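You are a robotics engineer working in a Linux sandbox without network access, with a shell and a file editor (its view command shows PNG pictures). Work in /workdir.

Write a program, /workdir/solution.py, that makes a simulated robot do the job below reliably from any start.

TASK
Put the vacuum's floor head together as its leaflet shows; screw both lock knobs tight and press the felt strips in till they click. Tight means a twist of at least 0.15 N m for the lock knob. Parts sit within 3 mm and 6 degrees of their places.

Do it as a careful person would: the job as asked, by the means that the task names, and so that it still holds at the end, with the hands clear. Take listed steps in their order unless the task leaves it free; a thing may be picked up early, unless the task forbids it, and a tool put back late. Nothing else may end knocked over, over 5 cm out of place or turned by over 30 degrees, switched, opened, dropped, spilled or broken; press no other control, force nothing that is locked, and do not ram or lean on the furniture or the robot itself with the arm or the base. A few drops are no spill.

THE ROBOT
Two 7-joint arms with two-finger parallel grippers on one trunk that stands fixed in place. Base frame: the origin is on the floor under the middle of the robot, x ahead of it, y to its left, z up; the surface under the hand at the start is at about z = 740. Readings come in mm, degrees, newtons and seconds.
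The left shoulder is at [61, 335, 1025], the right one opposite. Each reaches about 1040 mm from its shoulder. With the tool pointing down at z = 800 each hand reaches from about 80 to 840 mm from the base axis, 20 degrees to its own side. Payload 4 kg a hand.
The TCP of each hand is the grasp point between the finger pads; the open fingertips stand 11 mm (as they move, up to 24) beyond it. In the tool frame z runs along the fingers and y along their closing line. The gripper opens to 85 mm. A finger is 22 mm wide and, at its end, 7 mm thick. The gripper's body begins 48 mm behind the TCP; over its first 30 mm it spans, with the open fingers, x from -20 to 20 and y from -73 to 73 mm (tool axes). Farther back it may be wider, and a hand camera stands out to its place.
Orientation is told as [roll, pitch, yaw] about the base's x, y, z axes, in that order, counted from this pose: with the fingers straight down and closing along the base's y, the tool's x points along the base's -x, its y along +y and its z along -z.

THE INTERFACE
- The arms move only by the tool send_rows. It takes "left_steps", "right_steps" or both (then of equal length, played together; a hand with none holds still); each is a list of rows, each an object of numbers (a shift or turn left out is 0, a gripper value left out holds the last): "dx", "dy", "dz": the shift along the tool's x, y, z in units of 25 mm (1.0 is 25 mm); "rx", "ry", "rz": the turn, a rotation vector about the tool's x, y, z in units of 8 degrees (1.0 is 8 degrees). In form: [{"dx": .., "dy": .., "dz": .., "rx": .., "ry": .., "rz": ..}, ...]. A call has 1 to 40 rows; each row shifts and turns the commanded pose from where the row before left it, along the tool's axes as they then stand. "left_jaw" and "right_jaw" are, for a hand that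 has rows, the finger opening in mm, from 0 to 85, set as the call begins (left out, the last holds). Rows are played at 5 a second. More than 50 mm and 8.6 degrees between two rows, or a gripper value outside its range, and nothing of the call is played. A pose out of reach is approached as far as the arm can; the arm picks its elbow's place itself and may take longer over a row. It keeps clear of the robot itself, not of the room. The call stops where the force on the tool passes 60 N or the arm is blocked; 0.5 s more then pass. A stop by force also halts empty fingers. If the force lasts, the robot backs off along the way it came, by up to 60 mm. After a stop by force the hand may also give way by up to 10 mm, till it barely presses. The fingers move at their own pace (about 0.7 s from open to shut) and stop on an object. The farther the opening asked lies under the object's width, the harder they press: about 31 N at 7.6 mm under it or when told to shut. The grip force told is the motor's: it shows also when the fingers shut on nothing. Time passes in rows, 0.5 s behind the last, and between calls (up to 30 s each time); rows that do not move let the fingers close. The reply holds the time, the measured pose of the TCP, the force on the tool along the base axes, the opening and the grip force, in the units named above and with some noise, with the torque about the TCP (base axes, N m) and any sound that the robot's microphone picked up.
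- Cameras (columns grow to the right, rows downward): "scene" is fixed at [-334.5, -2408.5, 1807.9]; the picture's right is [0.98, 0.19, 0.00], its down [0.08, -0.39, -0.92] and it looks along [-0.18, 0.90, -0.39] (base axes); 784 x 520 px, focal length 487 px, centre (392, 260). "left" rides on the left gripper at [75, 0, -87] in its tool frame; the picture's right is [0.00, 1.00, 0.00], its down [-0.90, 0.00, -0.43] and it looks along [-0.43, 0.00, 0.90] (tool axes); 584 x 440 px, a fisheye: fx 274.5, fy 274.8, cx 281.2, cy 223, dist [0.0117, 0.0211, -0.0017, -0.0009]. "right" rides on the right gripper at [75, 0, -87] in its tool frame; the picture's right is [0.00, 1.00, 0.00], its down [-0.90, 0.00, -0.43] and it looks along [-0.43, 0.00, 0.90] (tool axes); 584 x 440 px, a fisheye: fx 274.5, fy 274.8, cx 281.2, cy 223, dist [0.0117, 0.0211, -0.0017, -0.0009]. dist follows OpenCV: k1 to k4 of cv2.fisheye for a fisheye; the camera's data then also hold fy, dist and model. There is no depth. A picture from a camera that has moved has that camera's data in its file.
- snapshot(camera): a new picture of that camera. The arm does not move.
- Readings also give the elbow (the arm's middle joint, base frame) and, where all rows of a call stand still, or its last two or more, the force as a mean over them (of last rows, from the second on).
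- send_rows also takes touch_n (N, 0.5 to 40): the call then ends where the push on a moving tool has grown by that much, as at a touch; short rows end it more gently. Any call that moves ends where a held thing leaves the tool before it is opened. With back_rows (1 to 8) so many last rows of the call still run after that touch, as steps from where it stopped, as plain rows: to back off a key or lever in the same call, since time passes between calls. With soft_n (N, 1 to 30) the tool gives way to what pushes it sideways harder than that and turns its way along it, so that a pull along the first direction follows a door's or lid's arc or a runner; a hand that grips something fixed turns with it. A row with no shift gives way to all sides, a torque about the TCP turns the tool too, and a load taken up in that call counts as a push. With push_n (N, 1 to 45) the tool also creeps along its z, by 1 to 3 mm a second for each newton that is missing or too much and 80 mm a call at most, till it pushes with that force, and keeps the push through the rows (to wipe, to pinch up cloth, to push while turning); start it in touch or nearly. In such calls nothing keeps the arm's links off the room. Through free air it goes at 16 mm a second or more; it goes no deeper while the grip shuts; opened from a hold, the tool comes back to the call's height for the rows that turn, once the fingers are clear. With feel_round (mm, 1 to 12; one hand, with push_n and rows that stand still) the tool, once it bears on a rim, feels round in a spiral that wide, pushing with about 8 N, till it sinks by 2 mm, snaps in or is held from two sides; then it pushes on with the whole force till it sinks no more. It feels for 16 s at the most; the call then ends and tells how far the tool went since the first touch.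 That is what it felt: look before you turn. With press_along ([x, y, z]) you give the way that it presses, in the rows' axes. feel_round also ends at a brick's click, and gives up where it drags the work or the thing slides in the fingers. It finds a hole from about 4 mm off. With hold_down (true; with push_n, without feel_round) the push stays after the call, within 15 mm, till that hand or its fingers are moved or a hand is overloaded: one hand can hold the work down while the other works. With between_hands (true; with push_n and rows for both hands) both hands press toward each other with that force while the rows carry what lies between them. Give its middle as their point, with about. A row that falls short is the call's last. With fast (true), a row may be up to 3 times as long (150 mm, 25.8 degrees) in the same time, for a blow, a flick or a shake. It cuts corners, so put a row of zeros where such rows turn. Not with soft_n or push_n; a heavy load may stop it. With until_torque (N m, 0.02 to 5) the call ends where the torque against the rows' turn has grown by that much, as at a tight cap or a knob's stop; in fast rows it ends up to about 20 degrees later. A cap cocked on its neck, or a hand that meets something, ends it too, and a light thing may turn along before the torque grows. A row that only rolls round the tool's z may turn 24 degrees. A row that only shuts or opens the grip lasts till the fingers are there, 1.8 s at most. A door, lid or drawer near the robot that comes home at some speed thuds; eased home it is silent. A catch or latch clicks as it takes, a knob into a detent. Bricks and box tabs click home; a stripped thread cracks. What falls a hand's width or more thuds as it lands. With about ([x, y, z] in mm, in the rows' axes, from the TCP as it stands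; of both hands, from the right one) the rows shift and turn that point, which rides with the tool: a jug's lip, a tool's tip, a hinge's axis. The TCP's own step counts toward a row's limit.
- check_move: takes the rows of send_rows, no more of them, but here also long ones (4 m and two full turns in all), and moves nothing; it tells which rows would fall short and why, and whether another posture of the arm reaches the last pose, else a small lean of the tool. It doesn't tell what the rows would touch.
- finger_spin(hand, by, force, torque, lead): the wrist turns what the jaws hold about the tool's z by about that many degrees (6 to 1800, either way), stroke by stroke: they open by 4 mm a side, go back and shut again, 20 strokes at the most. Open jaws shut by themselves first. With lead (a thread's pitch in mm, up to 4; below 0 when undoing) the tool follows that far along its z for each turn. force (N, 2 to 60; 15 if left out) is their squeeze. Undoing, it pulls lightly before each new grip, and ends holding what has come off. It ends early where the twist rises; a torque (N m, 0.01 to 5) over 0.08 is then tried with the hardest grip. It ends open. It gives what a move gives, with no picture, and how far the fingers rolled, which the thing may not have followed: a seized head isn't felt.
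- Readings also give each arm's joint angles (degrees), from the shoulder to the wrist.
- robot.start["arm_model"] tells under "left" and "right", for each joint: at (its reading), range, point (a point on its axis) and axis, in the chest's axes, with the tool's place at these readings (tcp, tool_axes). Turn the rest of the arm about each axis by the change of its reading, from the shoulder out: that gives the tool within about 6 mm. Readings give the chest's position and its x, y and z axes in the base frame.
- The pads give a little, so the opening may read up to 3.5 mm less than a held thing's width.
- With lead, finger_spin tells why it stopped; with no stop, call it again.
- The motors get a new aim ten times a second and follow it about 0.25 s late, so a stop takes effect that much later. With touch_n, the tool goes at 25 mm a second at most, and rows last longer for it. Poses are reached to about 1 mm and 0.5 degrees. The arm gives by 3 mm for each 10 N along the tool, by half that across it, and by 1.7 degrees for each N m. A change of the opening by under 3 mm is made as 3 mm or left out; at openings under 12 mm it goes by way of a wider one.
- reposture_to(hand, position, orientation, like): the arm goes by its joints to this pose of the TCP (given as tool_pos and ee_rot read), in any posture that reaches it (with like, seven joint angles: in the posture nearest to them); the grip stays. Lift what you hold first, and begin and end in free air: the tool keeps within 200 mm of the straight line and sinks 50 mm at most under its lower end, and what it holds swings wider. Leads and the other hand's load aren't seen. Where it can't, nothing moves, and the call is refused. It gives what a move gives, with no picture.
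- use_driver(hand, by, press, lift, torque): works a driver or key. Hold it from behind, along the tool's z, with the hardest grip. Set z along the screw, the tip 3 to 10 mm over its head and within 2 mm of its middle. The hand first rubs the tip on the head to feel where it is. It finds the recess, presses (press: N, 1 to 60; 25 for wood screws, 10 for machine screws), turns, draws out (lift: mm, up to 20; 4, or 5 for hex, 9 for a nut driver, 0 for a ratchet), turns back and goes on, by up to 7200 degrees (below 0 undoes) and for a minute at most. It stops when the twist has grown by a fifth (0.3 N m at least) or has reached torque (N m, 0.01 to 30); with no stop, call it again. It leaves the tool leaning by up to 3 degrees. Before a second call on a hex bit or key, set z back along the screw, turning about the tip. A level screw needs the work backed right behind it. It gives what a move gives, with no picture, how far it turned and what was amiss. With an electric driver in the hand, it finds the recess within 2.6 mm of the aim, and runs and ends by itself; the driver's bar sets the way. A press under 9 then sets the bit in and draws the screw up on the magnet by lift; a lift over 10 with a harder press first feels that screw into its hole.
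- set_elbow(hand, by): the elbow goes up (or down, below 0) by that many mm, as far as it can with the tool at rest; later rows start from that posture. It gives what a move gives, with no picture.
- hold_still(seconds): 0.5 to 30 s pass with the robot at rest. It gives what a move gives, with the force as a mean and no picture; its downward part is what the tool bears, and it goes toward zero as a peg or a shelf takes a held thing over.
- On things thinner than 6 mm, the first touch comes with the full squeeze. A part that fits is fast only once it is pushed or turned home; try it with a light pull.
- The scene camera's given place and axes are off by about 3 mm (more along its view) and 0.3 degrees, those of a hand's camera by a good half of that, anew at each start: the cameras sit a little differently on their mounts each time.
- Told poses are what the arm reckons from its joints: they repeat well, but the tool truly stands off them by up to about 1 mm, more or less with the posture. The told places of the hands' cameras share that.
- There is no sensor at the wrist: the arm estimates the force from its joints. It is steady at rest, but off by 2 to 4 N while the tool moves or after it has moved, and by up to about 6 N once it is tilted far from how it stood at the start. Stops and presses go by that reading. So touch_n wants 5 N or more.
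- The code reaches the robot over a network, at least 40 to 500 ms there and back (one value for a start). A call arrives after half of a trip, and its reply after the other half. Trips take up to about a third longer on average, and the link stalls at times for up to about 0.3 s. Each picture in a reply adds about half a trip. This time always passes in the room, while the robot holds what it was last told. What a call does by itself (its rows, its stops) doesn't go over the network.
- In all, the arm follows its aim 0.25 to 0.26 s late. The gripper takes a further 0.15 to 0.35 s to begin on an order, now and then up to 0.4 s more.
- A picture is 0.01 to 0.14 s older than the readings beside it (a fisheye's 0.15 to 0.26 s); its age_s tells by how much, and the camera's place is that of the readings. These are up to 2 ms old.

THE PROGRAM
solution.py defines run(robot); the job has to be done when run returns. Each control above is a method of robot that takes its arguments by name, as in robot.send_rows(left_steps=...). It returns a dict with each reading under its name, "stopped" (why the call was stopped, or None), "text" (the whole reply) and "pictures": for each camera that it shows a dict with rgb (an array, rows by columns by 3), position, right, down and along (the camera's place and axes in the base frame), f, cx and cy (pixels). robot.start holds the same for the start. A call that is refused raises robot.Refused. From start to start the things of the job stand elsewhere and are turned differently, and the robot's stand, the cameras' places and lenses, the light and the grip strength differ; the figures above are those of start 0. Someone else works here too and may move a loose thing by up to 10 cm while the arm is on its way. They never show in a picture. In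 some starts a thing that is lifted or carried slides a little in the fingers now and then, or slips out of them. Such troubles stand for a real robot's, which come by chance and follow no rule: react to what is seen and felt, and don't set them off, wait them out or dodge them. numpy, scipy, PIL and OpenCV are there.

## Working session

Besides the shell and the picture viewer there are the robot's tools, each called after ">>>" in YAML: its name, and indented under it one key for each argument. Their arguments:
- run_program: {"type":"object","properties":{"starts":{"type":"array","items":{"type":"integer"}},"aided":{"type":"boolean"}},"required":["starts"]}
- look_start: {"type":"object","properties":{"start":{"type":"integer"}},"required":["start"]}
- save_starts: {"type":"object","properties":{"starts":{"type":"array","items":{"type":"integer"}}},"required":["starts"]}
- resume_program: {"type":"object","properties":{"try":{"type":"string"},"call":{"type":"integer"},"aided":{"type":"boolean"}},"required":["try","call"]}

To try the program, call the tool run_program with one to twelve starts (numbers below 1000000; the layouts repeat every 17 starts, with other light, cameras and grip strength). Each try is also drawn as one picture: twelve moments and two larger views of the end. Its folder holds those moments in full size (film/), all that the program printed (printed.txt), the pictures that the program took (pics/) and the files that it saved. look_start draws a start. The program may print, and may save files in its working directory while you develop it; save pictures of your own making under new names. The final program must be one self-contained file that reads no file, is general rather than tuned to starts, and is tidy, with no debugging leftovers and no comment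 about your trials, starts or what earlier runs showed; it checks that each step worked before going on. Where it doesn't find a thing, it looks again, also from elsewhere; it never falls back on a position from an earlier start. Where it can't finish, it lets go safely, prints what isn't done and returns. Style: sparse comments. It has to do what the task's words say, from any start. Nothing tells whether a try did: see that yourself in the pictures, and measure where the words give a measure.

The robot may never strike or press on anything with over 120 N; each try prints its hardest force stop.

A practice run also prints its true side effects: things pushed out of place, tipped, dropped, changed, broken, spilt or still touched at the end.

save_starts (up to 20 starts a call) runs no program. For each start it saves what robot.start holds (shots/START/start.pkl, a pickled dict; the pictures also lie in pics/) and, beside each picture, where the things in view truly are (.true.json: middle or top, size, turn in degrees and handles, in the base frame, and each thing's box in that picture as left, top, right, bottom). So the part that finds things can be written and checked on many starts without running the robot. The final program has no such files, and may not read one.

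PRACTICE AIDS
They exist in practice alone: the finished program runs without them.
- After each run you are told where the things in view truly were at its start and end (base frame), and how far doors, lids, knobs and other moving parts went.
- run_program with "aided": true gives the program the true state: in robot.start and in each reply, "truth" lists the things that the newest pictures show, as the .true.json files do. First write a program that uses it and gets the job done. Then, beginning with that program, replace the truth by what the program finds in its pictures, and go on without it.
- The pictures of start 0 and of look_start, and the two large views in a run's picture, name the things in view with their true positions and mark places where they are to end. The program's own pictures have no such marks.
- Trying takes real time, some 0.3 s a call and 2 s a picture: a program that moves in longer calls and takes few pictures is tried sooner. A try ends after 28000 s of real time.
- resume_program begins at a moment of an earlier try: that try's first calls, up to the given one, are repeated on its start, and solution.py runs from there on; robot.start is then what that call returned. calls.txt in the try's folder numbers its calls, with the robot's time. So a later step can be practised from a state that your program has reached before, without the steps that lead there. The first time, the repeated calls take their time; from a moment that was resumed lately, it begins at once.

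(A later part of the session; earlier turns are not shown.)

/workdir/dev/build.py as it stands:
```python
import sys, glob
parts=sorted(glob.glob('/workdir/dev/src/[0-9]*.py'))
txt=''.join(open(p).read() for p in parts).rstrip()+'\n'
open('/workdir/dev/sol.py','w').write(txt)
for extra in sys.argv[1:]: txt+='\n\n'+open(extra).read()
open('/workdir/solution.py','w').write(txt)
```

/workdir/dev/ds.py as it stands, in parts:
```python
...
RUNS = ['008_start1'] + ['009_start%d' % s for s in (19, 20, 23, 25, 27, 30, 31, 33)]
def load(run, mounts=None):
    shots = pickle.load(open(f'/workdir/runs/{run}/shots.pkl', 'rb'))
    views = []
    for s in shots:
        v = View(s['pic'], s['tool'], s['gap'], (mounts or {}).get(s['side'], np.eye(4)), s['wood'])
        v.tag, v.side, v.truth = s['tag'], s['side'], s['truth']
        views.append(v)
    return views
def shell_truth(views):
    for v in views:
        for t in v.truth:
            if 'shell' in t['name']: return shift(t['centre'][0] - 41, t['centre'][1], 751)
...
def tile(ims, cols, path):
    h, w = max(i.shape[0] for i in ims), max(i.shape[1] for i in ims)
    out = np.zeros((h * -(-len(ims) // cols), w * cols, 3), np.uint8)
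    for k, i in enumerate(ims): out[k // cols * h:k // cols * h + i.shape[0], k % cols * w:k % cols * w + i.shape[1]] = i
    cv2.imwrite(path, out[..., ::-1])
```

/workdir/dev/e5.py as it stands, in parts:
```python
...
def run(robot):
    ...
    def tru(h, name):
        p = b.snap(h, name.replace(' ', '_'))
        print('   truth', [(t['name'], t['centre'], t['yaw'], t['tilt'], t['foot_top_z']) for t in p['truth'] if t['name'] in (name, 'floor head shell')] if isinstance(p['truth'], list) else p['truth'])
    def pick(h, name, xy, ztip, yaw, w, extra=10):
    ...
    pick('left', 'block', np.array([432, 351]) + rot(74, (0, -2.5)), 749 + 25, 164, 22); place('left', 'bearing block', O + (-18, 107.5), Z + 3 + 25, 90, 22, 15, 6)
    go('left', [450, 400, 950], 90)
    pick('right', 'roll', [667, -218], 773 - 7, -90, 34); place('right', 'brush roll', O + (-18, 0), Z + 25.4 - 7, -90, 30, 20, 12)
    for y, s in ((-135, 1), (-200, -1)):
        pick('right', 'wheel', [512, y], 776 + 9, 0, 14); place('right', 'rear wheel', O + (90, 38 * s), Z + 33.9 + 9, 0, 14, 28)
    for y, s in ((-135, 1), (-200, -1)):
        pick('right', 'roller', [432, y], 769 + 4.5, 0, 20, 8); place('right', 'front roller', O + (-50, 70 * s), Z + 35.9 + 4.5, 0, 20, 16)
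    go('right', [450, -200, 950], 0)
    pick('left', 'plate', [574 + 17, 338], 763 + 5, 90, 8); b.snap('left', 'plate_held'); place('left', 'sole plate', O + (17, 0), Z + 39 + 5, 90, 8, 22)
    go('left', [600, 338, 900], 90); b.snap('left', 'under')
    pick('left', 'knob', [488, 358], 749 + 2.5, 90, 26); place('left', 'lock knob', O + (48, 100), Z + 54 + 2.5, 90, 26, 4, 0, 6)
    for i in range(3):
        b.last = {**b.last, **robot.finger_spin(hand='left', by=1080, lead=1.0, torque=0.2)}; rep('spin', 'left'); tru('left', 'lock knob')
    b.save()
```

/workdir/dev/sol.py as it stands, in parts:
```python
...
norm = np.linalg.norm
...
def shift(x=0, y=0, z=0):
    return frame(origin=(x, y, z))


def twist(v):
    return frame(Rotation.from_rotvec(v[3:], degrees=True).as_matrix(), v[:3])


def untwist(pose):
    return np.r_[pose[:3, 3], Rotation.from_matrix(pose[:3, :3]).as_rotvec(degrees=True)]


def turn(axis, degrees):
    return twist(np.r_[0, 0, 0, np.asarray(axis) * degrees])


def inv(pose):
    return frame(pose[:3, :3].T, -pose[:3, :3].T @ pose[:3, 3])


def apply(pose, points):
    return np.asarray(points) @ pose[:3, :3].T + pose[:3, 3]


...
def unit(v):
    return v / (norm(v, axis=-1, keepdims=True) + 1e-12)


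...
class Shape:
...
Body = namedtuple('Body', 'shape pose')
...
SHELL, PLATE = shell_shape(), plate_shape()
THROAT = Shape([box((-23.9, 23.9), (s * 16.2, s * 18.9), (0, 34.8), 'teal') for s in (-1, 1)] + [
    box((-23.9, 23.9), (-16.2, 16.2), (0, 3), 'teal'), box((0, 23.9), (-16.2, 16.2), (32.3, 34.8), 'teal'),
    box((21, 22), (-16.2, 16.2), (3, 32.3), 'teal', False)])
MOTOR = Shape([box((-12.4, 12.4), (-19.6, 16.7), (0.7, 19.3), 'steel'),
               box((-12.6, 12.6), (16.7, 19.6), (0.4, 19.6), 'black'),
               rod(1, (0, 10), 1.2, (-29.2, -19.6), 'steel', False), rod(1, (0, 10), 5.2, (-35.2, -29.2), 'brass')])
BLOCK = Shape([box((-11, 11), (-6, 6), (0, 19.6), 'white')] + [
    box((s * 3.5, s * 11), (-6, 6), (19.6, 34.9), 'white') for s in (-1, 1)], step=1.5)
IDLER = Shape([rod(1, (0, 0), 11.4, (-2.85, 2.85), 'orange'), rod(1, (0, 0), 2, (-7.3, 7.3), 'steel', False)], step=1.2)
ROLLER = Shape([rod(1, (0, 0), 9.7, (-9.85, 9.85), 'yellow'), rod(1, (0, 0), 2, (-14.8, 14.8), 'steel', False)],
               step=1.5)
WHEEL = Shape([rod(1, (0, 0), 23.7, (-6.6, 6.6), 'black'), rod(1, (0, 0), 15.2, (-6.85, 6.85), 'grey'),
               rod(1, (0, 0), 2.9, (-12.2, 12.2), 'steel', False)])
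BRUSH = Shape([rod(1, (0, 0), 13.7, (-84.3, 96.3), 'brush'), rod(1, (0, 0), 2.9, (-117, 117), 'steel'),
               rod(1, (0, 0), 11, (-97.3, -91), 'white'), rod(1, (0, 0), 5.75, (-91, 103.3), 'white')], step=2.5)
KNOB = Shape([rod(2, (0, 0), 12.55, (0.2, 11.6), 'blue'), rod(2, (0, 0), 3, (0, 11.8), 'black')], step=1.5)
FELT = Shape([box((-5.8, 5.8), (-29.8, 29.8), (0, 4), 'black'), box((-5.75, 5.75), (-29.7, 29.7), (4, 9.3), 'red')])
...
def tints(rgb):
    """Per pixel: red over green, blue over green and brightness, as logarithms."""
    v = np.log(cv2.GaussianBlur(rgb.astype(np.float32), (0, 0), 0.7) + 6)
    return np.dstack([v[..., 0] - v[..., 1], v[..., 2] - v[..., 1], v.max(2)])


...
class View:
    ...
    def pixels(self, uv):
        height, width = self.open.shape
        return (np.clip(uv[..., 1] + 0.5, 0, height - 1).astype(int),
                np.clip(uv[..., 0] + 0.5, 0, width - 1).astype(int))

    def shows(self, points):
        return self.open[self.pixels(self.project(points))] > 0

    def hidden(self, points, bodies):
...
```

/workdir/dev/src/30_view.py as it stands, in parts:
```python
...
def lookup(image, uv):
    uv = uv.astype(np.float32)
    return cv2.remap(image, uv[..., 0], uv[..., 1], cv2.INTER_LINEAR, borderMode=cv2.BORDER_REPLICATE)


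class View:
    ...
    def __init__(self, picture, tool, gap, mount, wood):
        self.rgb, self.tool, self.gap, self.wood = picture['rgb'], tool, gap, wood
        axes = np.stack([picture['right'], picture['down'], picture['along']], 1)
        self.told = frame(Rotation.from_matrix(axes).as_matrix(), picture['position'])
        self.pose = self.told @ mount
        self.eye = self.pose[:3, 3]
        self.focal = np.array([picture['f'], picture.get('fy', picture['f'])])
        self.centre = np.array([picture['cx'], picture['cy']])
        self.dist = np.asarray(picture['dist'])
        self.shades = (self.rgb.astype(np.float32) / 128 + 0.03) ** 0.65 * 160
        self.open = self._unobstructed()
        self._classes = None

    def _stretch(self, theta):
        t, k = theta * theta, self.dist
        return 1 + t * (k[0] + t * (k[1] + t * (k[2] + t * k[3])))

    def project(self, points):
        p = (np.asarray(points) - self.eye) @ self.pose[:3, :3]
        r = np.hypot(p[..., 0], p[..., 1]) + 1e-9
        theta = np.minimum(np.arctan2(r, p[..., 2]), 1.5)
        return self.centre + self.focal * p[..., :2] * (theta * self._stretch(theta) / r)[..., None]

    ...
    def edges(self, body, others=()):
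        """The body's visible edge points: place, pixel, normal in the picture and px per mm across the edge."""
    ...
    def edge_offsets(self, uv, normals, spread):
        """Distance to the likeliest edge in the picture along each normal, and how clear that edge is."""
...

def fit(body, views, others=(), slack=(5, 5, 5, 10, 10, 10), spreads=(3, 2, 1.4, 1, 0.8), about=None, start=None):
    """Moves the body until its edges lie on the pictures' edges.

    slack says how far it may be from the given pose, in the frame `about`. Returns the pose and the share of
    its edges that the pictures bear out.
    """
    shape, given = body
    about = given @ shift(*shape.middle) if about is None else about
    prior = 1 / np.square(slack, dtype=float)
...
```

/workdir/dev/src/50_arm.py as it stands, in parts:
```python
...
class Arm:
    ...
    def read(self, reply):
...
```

View /tmp/a.png

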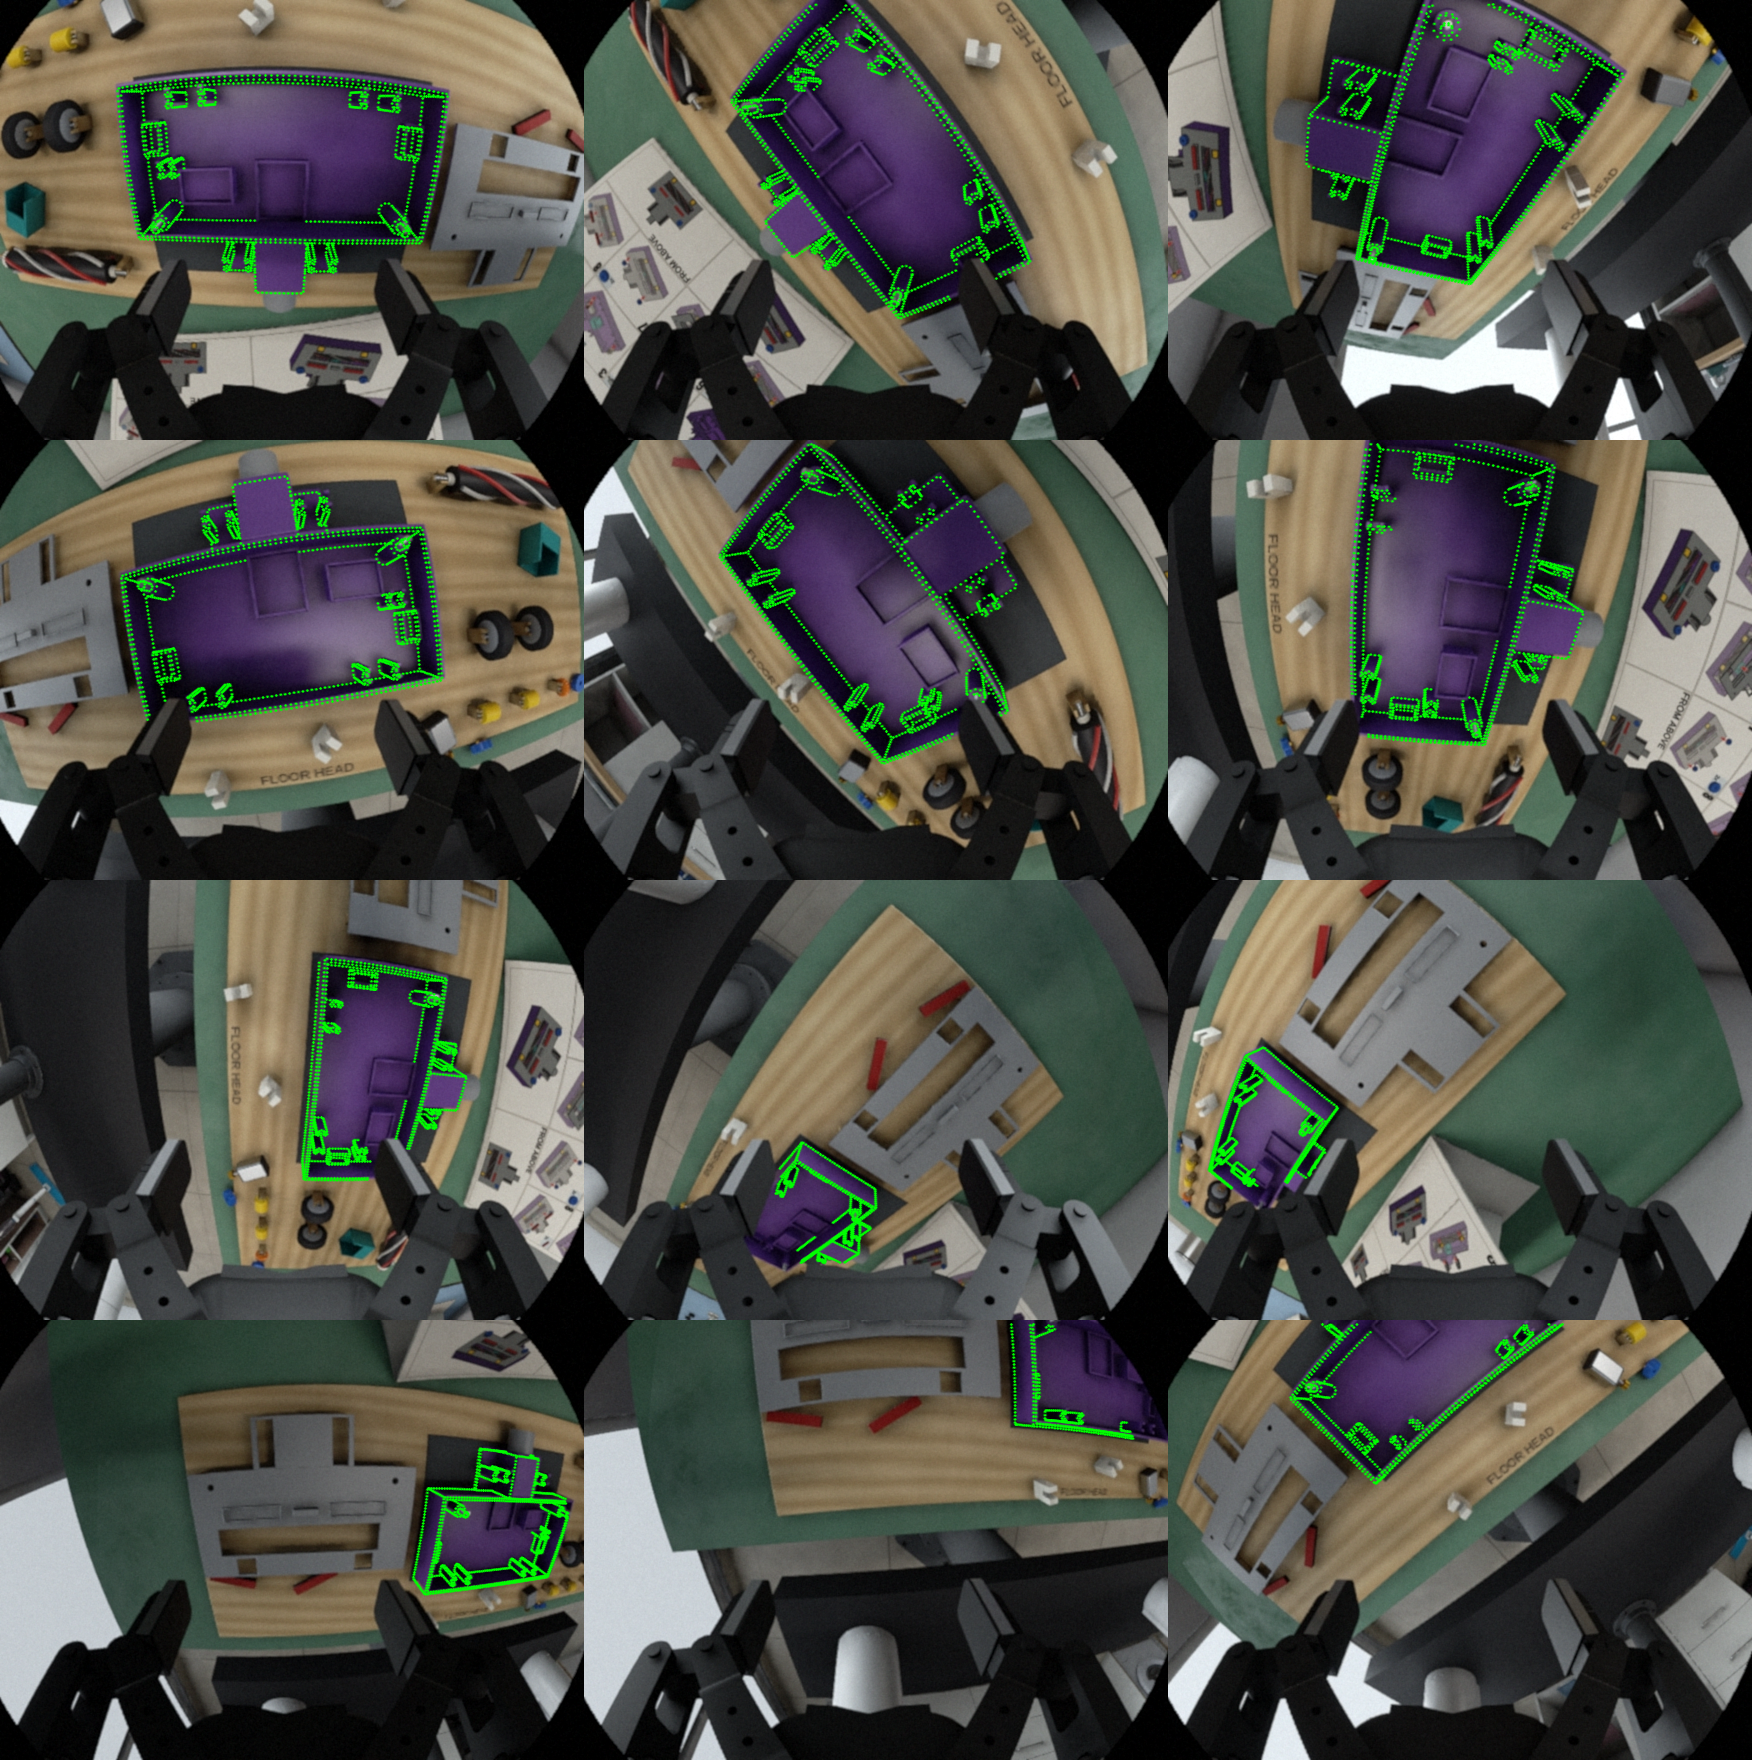

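```bash
cd /workdir/dev; python3 - <<'E'
p='/workdir/dev/src/30_view.py'
s=open(p).read()
i=s.index('def fit(body')
s=s[:i]+'''def edge_terms(view, body, others, spread):
    """What a picture says about a body: points, px per mm, misses in px, weights and the share borne out."""
    points, uv, normals, gain, length = view.edges(body, others)
    if len(points) < 4:
        return points, gain, length * 0, length * 0, np.array([0, 1e-6])
    offsets, clear = view.edge_offsets(uv, normals, spread)
    weights = length * clear / (1 + (offsets / spread / 0.7) ** 2) * min(0.7, 150 / len(points)) / spread ** 2
    return points, gain, offsets, weights, np.array([length @ (clear * np.exp(-0.8 * offsets ** 2)), length.sum()])


def levers(points, gain, about):
    """Pixels per mm and per degree of a motion in the frame `about`."""
    axes = about[:3, :3]
    return np.c_[gain @ axes, np.cross(points - about[:3, 3], gain) @ axes * np.pi / 180]


def fit(body, views, others=(), slack=(5, 5, 5, 10, 10, 10), spreads=(3, 2, 1.4, 1, 0.8), about=None, start=None):
    """Moves the body until its edges lie on the pictures' edges.

    slack says how far it may be from the given pose, in the frame `about`. Returns the pose and the share of
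    its edges that the pictures bear out.
    """
    shape, given = body
    about = given @ shift(*shape.middle) if about is None else about
    prior = 1 / np.square(slack, dtype=float)
    v = np.zeros(6) if start is None else untwist(inv(about) @ start @ inv(given) @ about)
    pose, borne = about @ twist(v) @ inv(about) @ given, np.ones(2)
    for spread in spreads:
        matrix, vector, borne = np.diag(prior), -prior * v, np.zeros(2)
        for view in views:
            points, gain, offsets, weights, share = edge_terms(view, Body(shape, pose), others, spread)
            rows = levers(points, gain, about @ shift(*v[:3]))
            matrix += rows.T @ (rows * weights[:, None])
            vector += rows.T @ (weights * offsets)
            borne += share
        step = np.linalg.solve(matrix, vector)
        v = np.r_[v[:3] + step[:3], untwist(turn(step[3:], 1) @ turn(v[3:], 1))[3:]]
        pose = about @ twist(v) @ inv(about) @ given
    return pose, borne[0] / borne[1]


def calibrate(views, shell):
    """Finds the shell's pose together with how the camera truly sits on the hand."""
    slack = np.r_[20, 20, 5, 0.15, 0.15, 10, 2, 2, 2, 0.2, 0.2, 0.2, np.tile(np.repeat([0.25, 0.05], 3), len(views))]
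    prior, v = 1 / slack ** 2, np.zeros(len(slack))
    for spread in (4, 3, 2.5, 2, 1.5, 1.2, 1, 0.8, 0.8, 0.8):
        matrix, vector, borne = np.diag(prior), -prior * v, np.zeros(2)
        pose = shell @ twist(v[:6])
        for k, view in enumerate(views):
            own = slice(12 + 6 * k, 18 + 6 * k)
            view.set_mount(twist(v[6:12] + v[own]))
            points, gain, offsets, weights, share = edge_terms(view, Body(SHELL, pose), (), spread)
            rows = np.zeros((len(points), len(v)))
            rows[:, :6] = levers(points, gain, pose)
            rows[:, 6:12] = rows[:, own] = -levers(points, gain, view.pose)
            matrix += rows.T @ (rows * weights[:, None])
            vector += rows.T @ (weights * offsets)
            borne += share
        v += np.linalg.solve(matrix, vector)
    return shell @ twist(v[:6]), twist(v[6:12]), borne[0] / borne[1]


'''
s=s.replace("""        self.pose = self.told @ mount
        self.eye = self.pose[:3, 3]
""","""        self.set_mount(mount)
""")
s=s.replace("""    def _stretch(self, theta):""","""    def set_mount(self, mount):
        self.pose = self.told @ mount
        self.eye = self.pose[:3, 3]

    def _stretch(self, theta):""")
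open(p,'w').write(s)
E
python3 build.py; cat > t_cal.py <<'E'
from ds import *
out={}
for run in RUNS:
    vs=load(run); T=shell_truth(vs); out[run]={}
    for side in ('left','right'):
        cal=[v for v in vs if v.side==side and v.tag=='cal']
        t=time.time()
        pose,m,sup=calibrate(cal,T@twist([2,-2,0,0,0,1]))
        out[run][side]=m
        per=np.array([untwist(inv(m)@inv(v.told)@v.pose) for v in cal])
        print(run,side,'shell',untwist(inv(T)@pose),'mount',untwist(m),round(sup,2),'per',per[:,:3].std().round(2),per[:,3:].std().round(3),round(time.time()-t,1))
pickle.dump(out,open('mounts.pkl','wb'))
E
python3 t_cal.py
```

```text
008_start1 left shell [ 0.03  0.43 -0.95  0.06 -0.04  0.07] mount [ 0.84  0.95 -2.06 -0.16 -0.15 -0.09] 0.76 per 0.06 0.007 0.9
008_start1 right shell [ 1.28 -0.08  0.57 -0.01 -0.1   0.06] mount [ 1.7   0.54 -0.47 -0.02  0.14  0.06] 0.74 per 0.08 0.01 0.9
009_start19 left shell [ 0.32  0.04  0.44 -0.15 -0.08  0.05] mount [ 1.03  1.41 -2.72 -0.06  0.02  0.02] 0.79 per 0.09 0.012 1.0
009_start19 right shell [-0.24  0.27  0.63  0.08  0.02  0.12] mount [ 0.97 -0.06  3.01 -0.08  0.14  0.06] 0.63 per 0.16 0.03 0.9
009_start20 left shell [ 0.09 -0.22  0.4  -0.01 -0.02  0.04] mount [ 0.01  1.01  2.57 -0.19 -0.09 -0.02] 0.61 per 0.21 0.021 0.9
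009_start20 right shell [-0.07  0.43 -0.8  -0.01 -0.05 -0.02] mount [ 0.82 -0.13  0.89  0.02  0.01 -0.  ] 0.63 per 0.08 0.011 0.9
009_start23 left shell [-0.31 -0.02  0.89 -0.07  0.01 -0.18] mount [ 0.1   1.1   0.62 -0.14  0.06 -0.02] 0.79 per 0.11 0.012 0.9
009_start23 right shell [-0.54 -0.08  0.4  -0.08  0.    0.  ] mount [ 0.61 -1.41 -2.18 -0.1   0.03  0.04] 0.74 per 0.06 0.007 0.9
009_start25 left shell [-0.78  0.83  1.11  0.1  -0.04 -0.16] mount [ 0.86 -0.12 -0.34 -0.08 -0.12 -0.14] 0.8 per 0.08 0.014 0.9
009_start25 right shell [ 0.07 -0.07  0.35  0.05 -0.08 -0.14] mount [-0.11  0.44  1.86 -0.09  0.11  0.03] 0.8 per 0.09 0.01 0.9
009_start27 left shell [ 0.7  -0.6   0.91 -0.08 -0.1  -0.  ] mount [-0.65  0.34  1.51 -0.04 -0.06 -0.02] 0.7 per 0.05 0.008 0.9
009_start27 right shell [ 0.49  0.5   1.08 -0.03 -0.05  0.08] mount [-0.05  1.53 -0.11 -0.2   0.04  0.03] 0.74 per 0.1 0.011 0.9
009_start30 left shell [ 0.54 -0.31  1.32  0.   -0.03  0.07] mount [ 1.02 -1.63 -0.75 -0.07  0.16  0.01] 0.8 per 0.08 0.011 0.9
009_start30 right shell [ 0.35  1.31  1.33  0.09  0.   -0.19] mount [ 2.34 -0.69  0.68 -0.13  0.14  0.  ] 0.76 per 0.06 0.007 0.9
009_start31 left shell [-0.05  0.7   0.47 -0.04  0.01  0.05] mount [ 1.91  1.59 -1.33 -0.07 -0.09 -0.05] 0.69 per 0.07 0.008 0.9
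009_start31 right shell [-0.83 -0.3  -1.02 -0.04  0.   -0.13] mount [ 0.25 -1.12 -0.93 -0.03  0.03  0.11] 0.63 per 0.14 0.019 1.0
009_start33 left shell [-0.63  1.25  1.16  0.06  0.02  0.04] mount [ 0.17  1.02  1.32 -0.06 -0.    0.1 ] 0.78 per 0.15 0.023 1.0
009_start33 right shell [-0.87  1.34  0.15  0.09  0.06 -0.03] mount [ 0.8   0.19  2.3  -0.05  0.   -0.01] 0.68 per 0.11 0.024 1.0
```

```bash
cd /workdir/dev; cat > t_cal2.py <<'E'
from ds import *
def calib2(views, shell, extra=(3,3,0.01,0.01)):
    slack = np.r_[20, 20, 5, 0.15, 0.15, 10, 2, 2, 2, 0.2, 0.2, 0.2, np.tile(np.repeat([0.25, 0.05], 3), len(views)), extra]
    prior, v = 1 / slack ** 2, np.zeros(len(slack))
    base=[(w.centre.copy(),w.focal.copy(),w.dist.copy()) for w in views]
    for spread in (4, 3, 2.5, 2, 1.5, 1.2, 1, 0.8, 0.8, 0.8,0.8,0.8):
        matrix, vector, borne = np.diag(prior), -prior * v, np.zeros(2)
        pose = shell @ twist(v[:6])
        for k, view in enumerate(views):
            own = slice(12 + 6 * k, 18 + 6 * k)
            view.set_mount(twist(v[6:12] + v[own]))
            view.centre=base[k][0]+v[-4:-2]; view.focal=base[k][1]*(1+v[-2]); view.dist=base[k][2]+[v[-1],0,0,0]
            points, gain, offsets, weights, share = edge_terms(view, Body(SHELL, pose), (), spread)
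            _,uv,nrm,_,_=view.edges(Body(SHELL,pose))
            rows = np.zeros((len(points), len(v)))
            rows[:, :6] = levers(points, gain, pose)
            rows[:, 6:12] = rows[:, own] = -levers(points, gain, view.pose)
            rows[:,-4:-2]=nrm; rows[:,-2]=((uv-view.centre)*nrm).sum(1); rows[:,-1]=rows[:,-2]*(norm(uv-view.centre,axis=1)/274.5)**2
            matrix += rows.T @ (rows * weights[:, None])
            vector += rows.T @ (weights * offsets)
            borne += share
        v += np.linalg.solve(matrix, vector)
    return shell @ twist(v[:6]), twist(v[6:12]), borne[0] / borne[1], v[-4:], np.sqrt(np.diag(np.linalg.inv(matrix)))
A=[]
for run in RUNS:
    vs=load(run); T=shell_truth(vs)
    for side in ('left','right'):
        cal=[v for v in vs if v.side==side and v.tag in('cal',)]
        pose,m,sup,e,sd=calib2(cal,T@twist([2,-2,0,0,0,1]))
        print(run,side,'shell',untwist(inv(T)@pose)[:3],'mount',untwist(m),round(sup,2),e*[1,1,100,100])
        A.append(np.r_[untwist(inv(T)@pose)[:3],untwist(m),e*[1,1,100,100]])
print(np.mean(A,0),np.std(A,0),sd[:12],sd[-4:]*[1,1,100,100],sep='\n')
E
python3 t_cal2.py
```

```text
008_start1 left shell [ 0.03  0.44 -0.89] mount [ 1.06  0.5  -1.62 -0.05 -0.07 -0.05] 0.76 [ 0.67 -1.03 -0.13 -0.24]
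008_start1 right shell [ 1.3  -0.1   0.48] mount [ 1.28  0.41 -0.44 -0.01 -0.01  0.01] 0.75 [-1.21 -0.18  0.09 -0.19]
009_start19 left shell [0.32 0.04 0.44] mount [ 0.96  1.08 -2.34 -0.01 -0.02  0.03] 0.79 [-0.27 -0.62 -0.05 -0.34]
009_start19 right shell [-0.34  0.52  0.36] mount [ 0.59 -0.08  2.98 -0.04  0.02 -0.  ] 0.77 [-1.07 -0.14  0.27  0.08]
009_start20 left shell [-0.14 -0.19  0.49] mount [ 0.03  0.96  2.18 -0.07 -0.04  0.  ] 0.64 [ 0.34 -0.89  0.25 -0.11]
009_start20 right shell [-0.09  0.44 -0.84] mount [ 0.65 -0.06  0.73 -0.01 -0.03 -0.02] 0.63 [-0.46  0.22  0.11 -0.06]
009_start23 left shell [-0.36 -0.02  0.95] mount [-0.09  0.85  0.84 -0.04  0.01 -0.03] 0.82 [-0.44 -0.84 -0.03 -0.22]
009_start23 right shell [-0.55 -0.08  0.49] mount [ 0.39 -1.52 -1.52 -0.05 -0.05  0.02] 0.74 [-0.62 -0.42 -0.28 -0.14]
009_start25 left shell [-0.79  0.84  1.12] mount [ 1.05 -0.45 -0.14 -0.03 -0.06 -0.1 ] 0.8 [ 0.53 -0.67  0.01 -0.28]
009_start25 right shell [ 0.07 -0.08  0.32] mount [-0.41  0.28  1.88 -0.03 -0.02 -0.01] 0.8 [-0.98 -0.48  0.03 -0.05]
009_start27 left shell [ 0.7  -0.59  0.87] mount [-0.57  0.21  1.25 -0.05 -0.04 -0.01] 0.7 [ 0.2  -0.11  0.24 -0.33]
009_start27 right shell [0.47 0.5  1.07] mount [-0.23  1.25 -0.13 -0.08 -0.02  0.02] 0.75 [-0.45 -0.93  0.07 -0.16]
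009_start30 left shell [ 0.53 -0.32  1.38] mount [ 0.63 -1.8  -0.52 -0.06  0.02 -0.03] 0.8 [-1.13 -0.26 -0.06 -0.21]
009_start30 right shell [0.35 1.31 1.32] mount [ 1.95 -0.8   0.87 -0.09 -0.   -0.05] 0.76 [-1.18 -0.32 -0.06 -0.08]
009_start31 left shell [-0.06  0.71  0.53] mount [ 2.01  1.22 -1.13 -0.03 -0.07 -0.03] 0.7 [ 0.21 -0.68  0.   -0.33]
009_start31 right shell [-1.02 -0.28 -0.46] mount [-0.36 -1.15 -1.   -0.05  0.01  0.05] 0.67 [-0.71 -0.17 -0.1  -0.27]
009_start33 left shell [-0.64  1.26  1.13] mount [ 0.13  0.88  1.37 -0.05 -0.03  0.1 ] 0.78 [-0.17 -0.18  0.07 -0.23]
009_start33 right shell [-1.02  1.43  0.28] mount [ 0.71  0.34  2.32 -0.04 -0.05 -0.05] 0.78 [-0.36 -0.06  0.1  -0.15]
[-0.07  0.32  0.5   0.54  0.12  0.31 -0.04 -0.02 -0.01 -0.4  -0.43  0.03 -0.18]
[0.6  0.59 0.65 0.74 0.91 1.48 0.02 0.03 0.04 0.58 0.34 0.14 0.11]
[0.14 0.14 0.47 0.06 0.08 0.17 0.44 0.43 0.8  0.16 0.16 0.15]
[1.02 0.98 0.32 0.24]
```

```bash
cd /workdir/dev; sed -i "s/self.centre = np.array(\[picture\['cx'\], picture\['cy'\]\])/self.centre = np.array([picture['cx'], picture['cy']]) - 0.5/; s/for spread in (4, 3, 2.5, 2, 1.5, 1.2, 1, 0.8, 0.8, 0.8):/for spread in (5, 4, 4, 3, 3, 2.5, 2.5, 2, 2, 1.5, 1.5, 1.2, 1, 0.8, 0.8):/" src/30_view.py; python3 build.py; python3 t_cal.py; cat >> ds.py <<'E'
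MOUNTS = pickle.load(open('/workdir/dev/mounts.pkl', 'rb'))
def ortho(view, x0, x1, y0, y1, z, px=2, T=np.eye(4)):
    xs, ys = np.arange(x1, x0, -1 / px), np.arange(y1, y0, -1 / px)
    P = apply(T, np.dstack([*np.meshgrid(xs, ys, indexing='ij'), np.full((len(xs), len(ys)), z)]))
    uv = view.project(P)
    return lookup(view.rgb, uv), lookup(view.open, uv)
E
python3 - <<'E'
from ds import *
run='009_start23'
vs=load(run,MOUNTS[run]); T=shell_truth(vs)
acc=[];
for v in vs:
    if v.tag=='survey':
        im,m=ortho(v,-260,260,-520,520,-2,1.7,T); acc.append(np.where(m[...,None]>0,im,np.nan))
im=np.nan_to_num(np.nanmedian(acc,0)).astype(np.uint8).copy()
for x in range(-250,260,50): cv2.putText(im,str(x),(2,int((260-x)*1.7)+4),0,.4,(255,255,0)); cv2.line(im,(35,int((260-x)*1.7)),(60,int((260-x)*1.7)),(255,255,0))
for y in range(-500,510,50): cv2.putText(im,str(y),(int((520-y)*1.7)-10,12),0,.4,(255,255,0)); cv2.line(im,(int((520-y)*1.7),16),(int((520-y)*1.7),40),(255,255,0))
cv2.imwrite('/tmp/a.png',im[...,::-1])
E
```

```text
008_start1 left shell [ 0.03  0.42 -0.95  0.06 -0.03  0.1 ] mount [ 0.64  0.76 -2.06 -0.1  -0.2  -0.11] 0.76 per 0.06 0.007 1.7
008_start1 right shell [ 1.29 -0.09  0.56 -0.01 -0.1   0.08] mount [ 1.53  0.38 -0.45  0.05  0.08  0.04] 0.74 per 0.08 0.01 1.8
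009_start19 left shell [ 0.32  0.03  0.41 -0.15 -0.09  0.07] mount [ 0.87  1.23 -2.7   0.01 -0.04  0.  ] 0.79 per 0.08 0.012 1.7
009_start19 right shell [-0.38  0.59  0.45 -0.02  0.01  0.04] mount [ 0.85 -0.21  3.63 -0.01  0.07  0.02] 0.79 per 0.05 0.008 1.7
009_start20 left shell [-0.26 -0.17  0.73 -0.02 -0.06  0.02] mount [-0.39  1.53  2.51 -0.07 -0.12 -0.02] 0.7 per 0.03 0.006 1.6
009_start20 right shell [-0.09  0.45 -0.82 -0.01 -0.06 -0.02] mount [ 0.61 -0.29  0.94  0.08 -0.03 -0.02] 0.63 per 0.08 0.01 1.6
009_start23 left shell [-0.37 -0.02  0.95 -0.08  0.   -0.14] mount [-0.12  1.07  0.59 -0.06  0.01 -0.04] 0.82 per 0.06 0.013 1.8
009_start23 right shell [-0.55 -0.08  0.41 -0.08 -0.    0.02] mount [ 0.43 -1.55 -2.19 -0.03 -0.03  0.03] 0.74 per 0.05 0.007 1.7
009_start25 left shell [-0.79  0.83  1.12  0.1  -0.05 -0.14] mount [ 0.69 -0.3  -0.35 -0.02 -0.18 -0.16] 0.8 per 0.07 0.013 1.6
009_start25 right shell [ 0.07 -0.07  0.34  0.05 -0.08 -0.11] mount [-0.27  0.29  1.88 -0.02  0.05  0.01] 0.8 per 0.09 0.01 1.6
009_start27 left shell [ 0.69 -0.61  0.88 -0.08 -0.11  0.02] mount [-0.83  0.15  1.54  0.02 -0.11 -0.04] 0.7 per 0.05 0.008 1.6
009_start27 right shell [ 0.46  0.5   1.1  -0.03 -0.06  0.1 ] mount [-0.25  1.44 -0.13 -0.13 -0.02  0.01] 0.75 per 0.08 0.011 1.6
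009_start30 left shell [ 0.53 -0.32  1.35  0.   -0.03  0.09] mount [ 0.84 -1.8  -0.78 -0.    0.1  -0.01] 0.8 per 0.08 0.01 1.5
009_start30 right shell [ 0.35  1.32  1.33  0.1   0.   -0.17] mount [ 2.17 -0.83  0.68 -0.06  0.08 -0.02] 0.76 per 0.06 0.007 1.6
009_start31 left shell [-0.06  0.71  0.51 -0.04  0.01  0.06] mount [ 1.75  1.39 -1.38 -0.02 -0.15 -0.07] 0.7 per 0.06 0.007 1.6
009_start31 right shell [-1.13 -0.27 -0.04 -0.12  0.05 -0.13] mount [-0.48 -1.11 -1.8  -0.    0.06  0.04] 0.69 per 0.06 0.007 1.5
009_start33 left shell [-0.64  1.25  1.15  0.06  0.01  0.06] mount [ 0.    0.85  1.34  0.01 -0.07  0.08] 0.78 per 0.15 0.023 1.8
009_start33 right shell [-1.03  1.44  0.32  0.09  0.04 -0.05] mount [ 0.66  0.29  2.42  0.04 -0.06 -0.06] 0.78 per 0.08 0.009 1.6<stdin>:8: RuntimeWarning: All-NaN slice encountered
```

View /tmp/a.png

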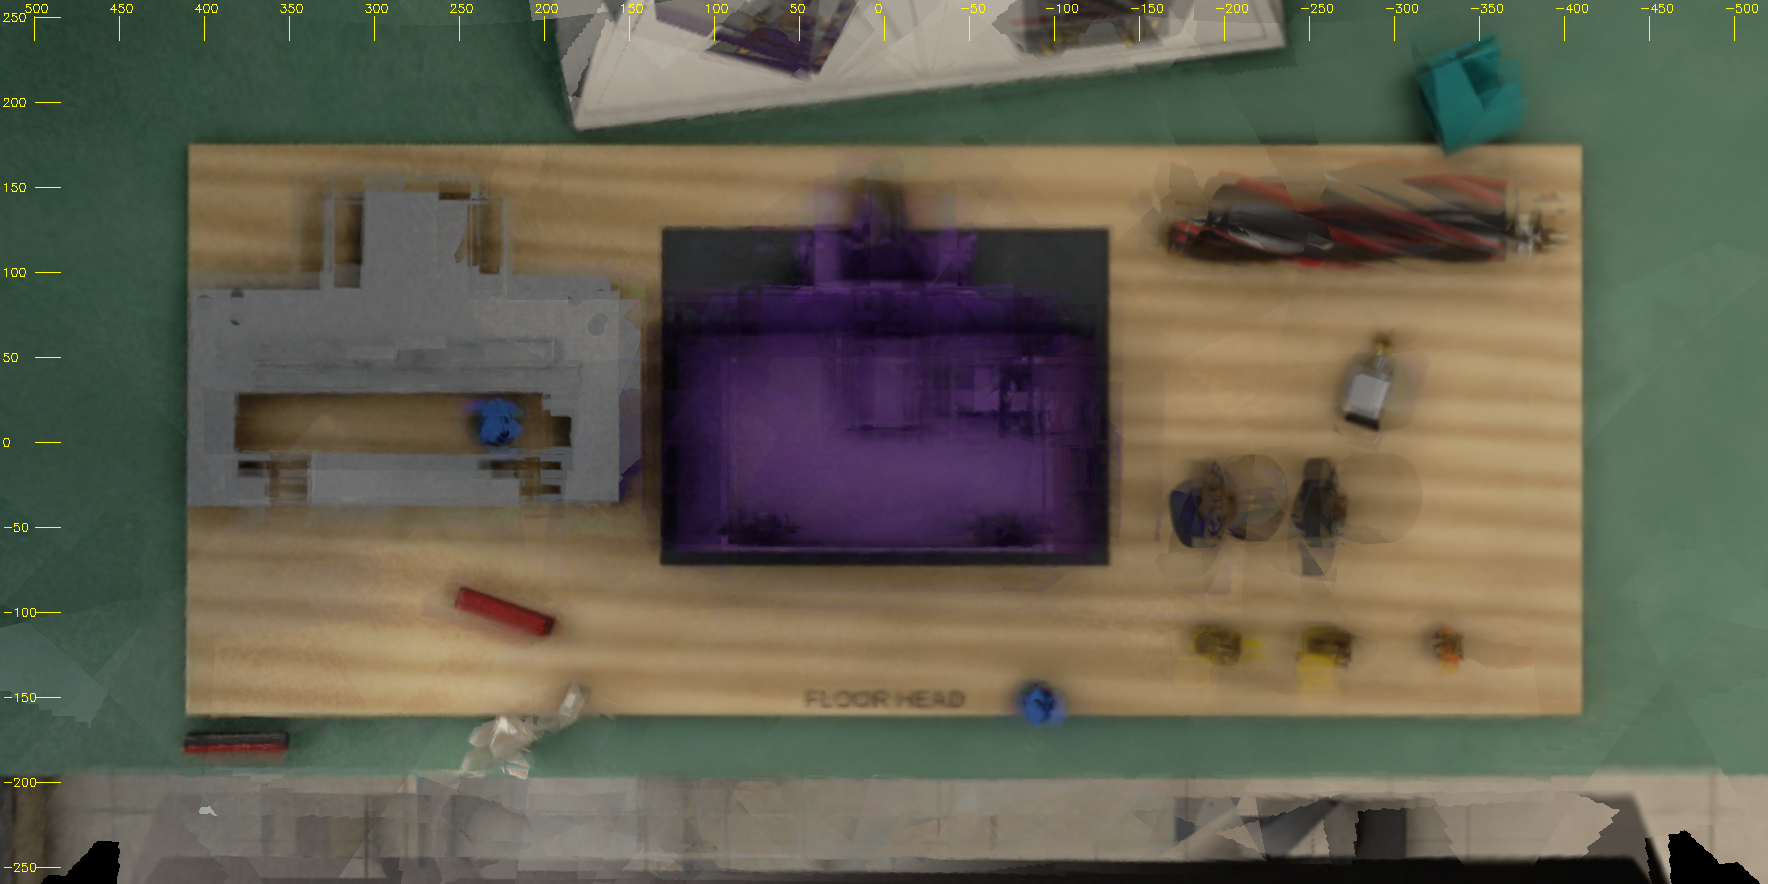

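```bash
cd /workdir/dev
cat >> ds.py <<'E'
SHAPES = {'bearing block': BLOCK, 'front roller': ROLLER, 'rear wheel': WHEEL, 'brush motor': MOTOR, 'idler gear': IDLER, 'brush roll': BRUSH,
          'suction throat': THROAT, 'sole plate': PLATE, 'lock knob': KNOB, 'felt strip': FELT, 'floor head shell': SHELL}
def truth_body(t):
    s = SHAPES[t['name']]
    P = shift(*t['centre']) @ turn(Z, t['yaw'] + 90)
    if s is SHELL: return Body(s, P @ shift(-41, 0, -27))
    if s is PLATE: return Body(s, P @ shift(-27, 0, -6))
    if s in (ROLLER, WHEEL, IDLER, BRUSH): return Body(s, P)
    P = P @ shift(*-s.middle)
    if not t['tilt']: P[2, 3] = t['foot_top_z'][0]
    return Body(s, P)
E
cat > t_lab.py <<'E'
from ds import *
from collections import defaultdict
S=defaultdict(list)
rng=np.random.default_rng(0)
fine={s:Shape(s.solids,step=1.0 if s not in (SHELL,PLATE) else 2.5) for s in SHAPES.values()}
for run in RUNS:
    vs=load(run,MOUNTS[run]); T=shell_truth(vs)
    for v in vs:
        ts=[t for t in v.truth if t['name'] in SHAPES]
        bodies=[truth_body(t) for t in ts]
        if not any(b.shape is SHELL for b in bodies): bodies.append(Body(SHELL,T)); ts.append(dict(name='floor head shell',tilt=0))
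        if not any(b.shape is PLATE for b in bodies): bodies.append(Body(PLATE,T@shift(25,278,12))); ts.append(dict(name='sole plate',tilt=0))
        tv=tints(v.rgb)-v.wood
        cover=np.zeros(v.open.shape,np.uint8)
        for k,(t,b) in enumerate(zip(ts,bodies)):
            others=bodies[:k]+bodies[k+1:]
            loose=b.shape in (THROAT,MOTOR,BLOCK,KNOB,FELT)
            pts=apply(b.pose,b.shape.middle+(b.shape.hi-b.shape.lo)/2*np.array(list(itertools.product((-1,1),repeat=3)))*1.0)
            if b.shape in (SHELL,PLATE): pts=apply(b.pose,b.shape.skin)
            cv2.fillConvexPoly(cover,cv2.convexHull(v.project(pts).astype(np.int32)),1)
            if loose and t['tilt']>0: continue
            if norm(v.eye-apply(b.pose,b.shape.middle))>330: continue
            pose,sup=fit(b,[v],others,slack=(1,1,.5,.3,.3,1),spreads=(1.5,1,.8))
            if sup<0.35: continue
            f=fine[b.shape]; P=apply(pose,f.skin); N=f.normals@pose[:3,:3].T
            ok=((unit(v.eye-P)*N).sum(1)>0.15)&v.shows(P)
            P,C=P[ok],f.colours[ok]
            if not len(P): continue
            ok=~v.hidden(P,others+[Body(b.shape,pose)]); P,C=P[ok],C[ok]
            uv=v.project(P)
            e=v.edges(Body(f,pose),others)[1]
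            m=np.ones(v.open.shape,np.uint8); m[v.pixels(e)]=0
            d=cv2.distanceTransform(m,cv2.DIST_L2,3)[v.pixels(uv)]
            ok=d>(1.5 if b.shape not in (SHELL,) else 0.9)
            for c in set(C):
                x=tv[v.pixels(uv[ok&(C==c)])]
                if len(x): S[(t['name'],c)].append(x[rng.permutation(len(x))[:150]])
        cover=cv2.dilate(cover,np.ones((9,9),np.uint8))
        def plane(name,xs,ys,z,n=300,no=None):
            P=np.c_[rng.uniform(*xs,n),rng.uniform(*ys,n),np.full(n,z)]
            if no is not None: P=P[~no(P)]
            P=apply(T,P); px=v.pixels(v.project(P))
            ok=(v.open[px]>0)&(cover[px]==0)&(norm(P-v.eye,axis=1)<420)
            S[('bg',name)].append(tv[px][ok])
        plane('wood',(-155,170),(-405,405),-2,1200,lambda P:(abs(P[:,1])<136)&(P[:,0]>-76)&(P[:,0]<131))
        plane('green',(-190,176),(-500,500),-11,1200,lambda P:(abs(P[:,1])<425)&(P[:,0]>-172))
        plane('mat',(66,123),(-128,128),0,300)
    print(run,flush=True)
S={k:np.vstack(x) for k,x in S.items()}
pickle.dump(S,open('samples.pkl','wb'))
for k,x in sorted(S.items()): print(k,len(x),np.median(x,0),x.std(0))
E
time python3 t_lab.py
```

```text
008_start1
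009_start19
009_start20
009_start23
009_start25
009_start27
009_start30
009_start31
009_start33
('bearing block', np.str_('white')) 40024 [-0.12  0.21 -0.06] [0.05 0.07 0.4 ]
('bg', 'green') 16135 [-0.42  0.12 -0.33] [0.05 0.03 0.18]
('bg', 'mat') 6062 [-0.2   0.31 -1.05] [0.02 0.03 0.26]
('bg', 'wood') 77305 [-0.    0.    0.03] [0.03 0.05 0.2 ]
('brush motor', np.str_('black')) 2032 [ 0.04  0.08 -1.64] [0.05 0.09 0.28]
('brush motor', np.str_('brass')) 883 [ 0.13 -0.94 -0.32] [0.11 0.45 0.36]
('brush motor', np.str_('steel')) 11481 [-0.14  0.27 -0.25] [0.08 0.15 0.39]
('brush roll', np.str_('brush')) 10065 [-0.09  0.26 -1.29] [0.36 0.06 0.58]
('brush roll', np.str_('steel')) 1712 [-0.12  0.24 -0.29] [0.04 0.07 0.28]
('brush roll', np.str_('white')) 3148 [-0.12  0.22 -0.03] [0.03 0.05 0.49]
('felt strip', np.str_('black')) 1867 [ 0.18  0.07 -1.46] [0.17 0.17 0.59]
('felt strip', np.str_('red')) 22918 [ 1.01  0.23 -0.17] [0.29 0.06 0.4 ]
('floor head shell', np.str_('grey')) 12674 [-0.15  0.3  -0.28] [0.05 0.08 0.27]
('floor head shell', np.str_('purple')) 37241 [ 0.29  1.01 -0.69] [0.13 0.24 0.49]
('front roller', np.str_('steel')) 3564 [ 0.01 -0.03 -0.47] [0.05 0.18 0.25]
('front roller', np.str_('yellow')) 30617 [ 0.04 -1.04  0.  ] [0.05 0.4  0.31]
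('idler gear', np.str_('orange')) 6502 [ 0.42 -0.5  -0.3 ] [0.18 0.29 0.35]
('idler gear', np.str_('steel')) 1272 [ 0.02  0.05 -0.41] [0.11 0.15 0.3 ]
('lock knob', np.str_('black')) 437 [-0.43  1.   -1.65] [0.37 0.34 0.42]
('lock knob', np.str_('blue')) 28571 [-0.58  0.79 -0.03] [0.22 0.14 0.41]
('rear wheel', np.str_('black')) 44008 [-0.09  0.26 -1.65] [0.08 0.14 0.44]
('rear wheel', np.str_('grey')) 33430 [-0.07  0.19 -0.74] [0.09 0.16 0.26]
('rear wheel', np.str_('steel')) 7478 [-0.04  0.13 -0.64] [0.07 0.12 0.32]
('sole plate', np.str_('black')) 20 [-0.02  0.11 -1.71] [0.07 0.12 0.51]
('sole plate', np.str_('grey')) 17258 [-0.17  0.31 -0.21] [0.03 0.04 0.24]
('suction throat', np.str_('teal')) 9420 [-0.94  0.26 -0.79] [0.34 0.08 0.54]
real	1m8.280s
user	1m5.231s
sys	0m0.432s
```

```bash
cd /workdir/dev; python3 -c "import sklearn, matplotlib; print('ok')"; cat > t_sc.py <<'E'
from ds import *
S=pickle.load(open('samples.pkl','rb'))
cols={'white':(255,255,255),'green':(0,200,0),'mat':(90,90,90),'wood':(220,170,100),'black':(130,60,60),'brass':(160,160,0),'steel':(150,200,255),'brush':None,'red':(255,0,0),'grey':(180,180,180),'purple':(200,0,255),'yellow':(255,255,0),'orange':(255,128,0),'blue':(0,80,255),'teal':(0,220,220)}
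ims=[]
for a,b in ((0,1),(1,2)):
    im=np.zeros((800,800,3),np.uint8)
    for (n,c),x in S.items():
        if cols[c] is None: continue
        x=x[np.random.permutation(len(x))[:2500]]
        off=(0,0) if a==0 else (0,.8)
        u=np.clip((400+(x[:,a]+off[0])*200),0,799).astype(int); w=np.clip((400-(x[:,b]+off[1])*200),0,799).astype(int)
        im[w,u]=cols[c]
    ims.append(im)
tile(ims,2,'/tmp/a.png')
E
python3 t_sc.py
```

```text
Traceback (most recent call last):
  File "<string>", line 1, in <module>
    import sklearn, matplotlib; print('ok')
    ^^^^^^^^^^^^^^^^^^^^^^^^^^
ModuleNotFoundError: No module named 'sklearn'
```

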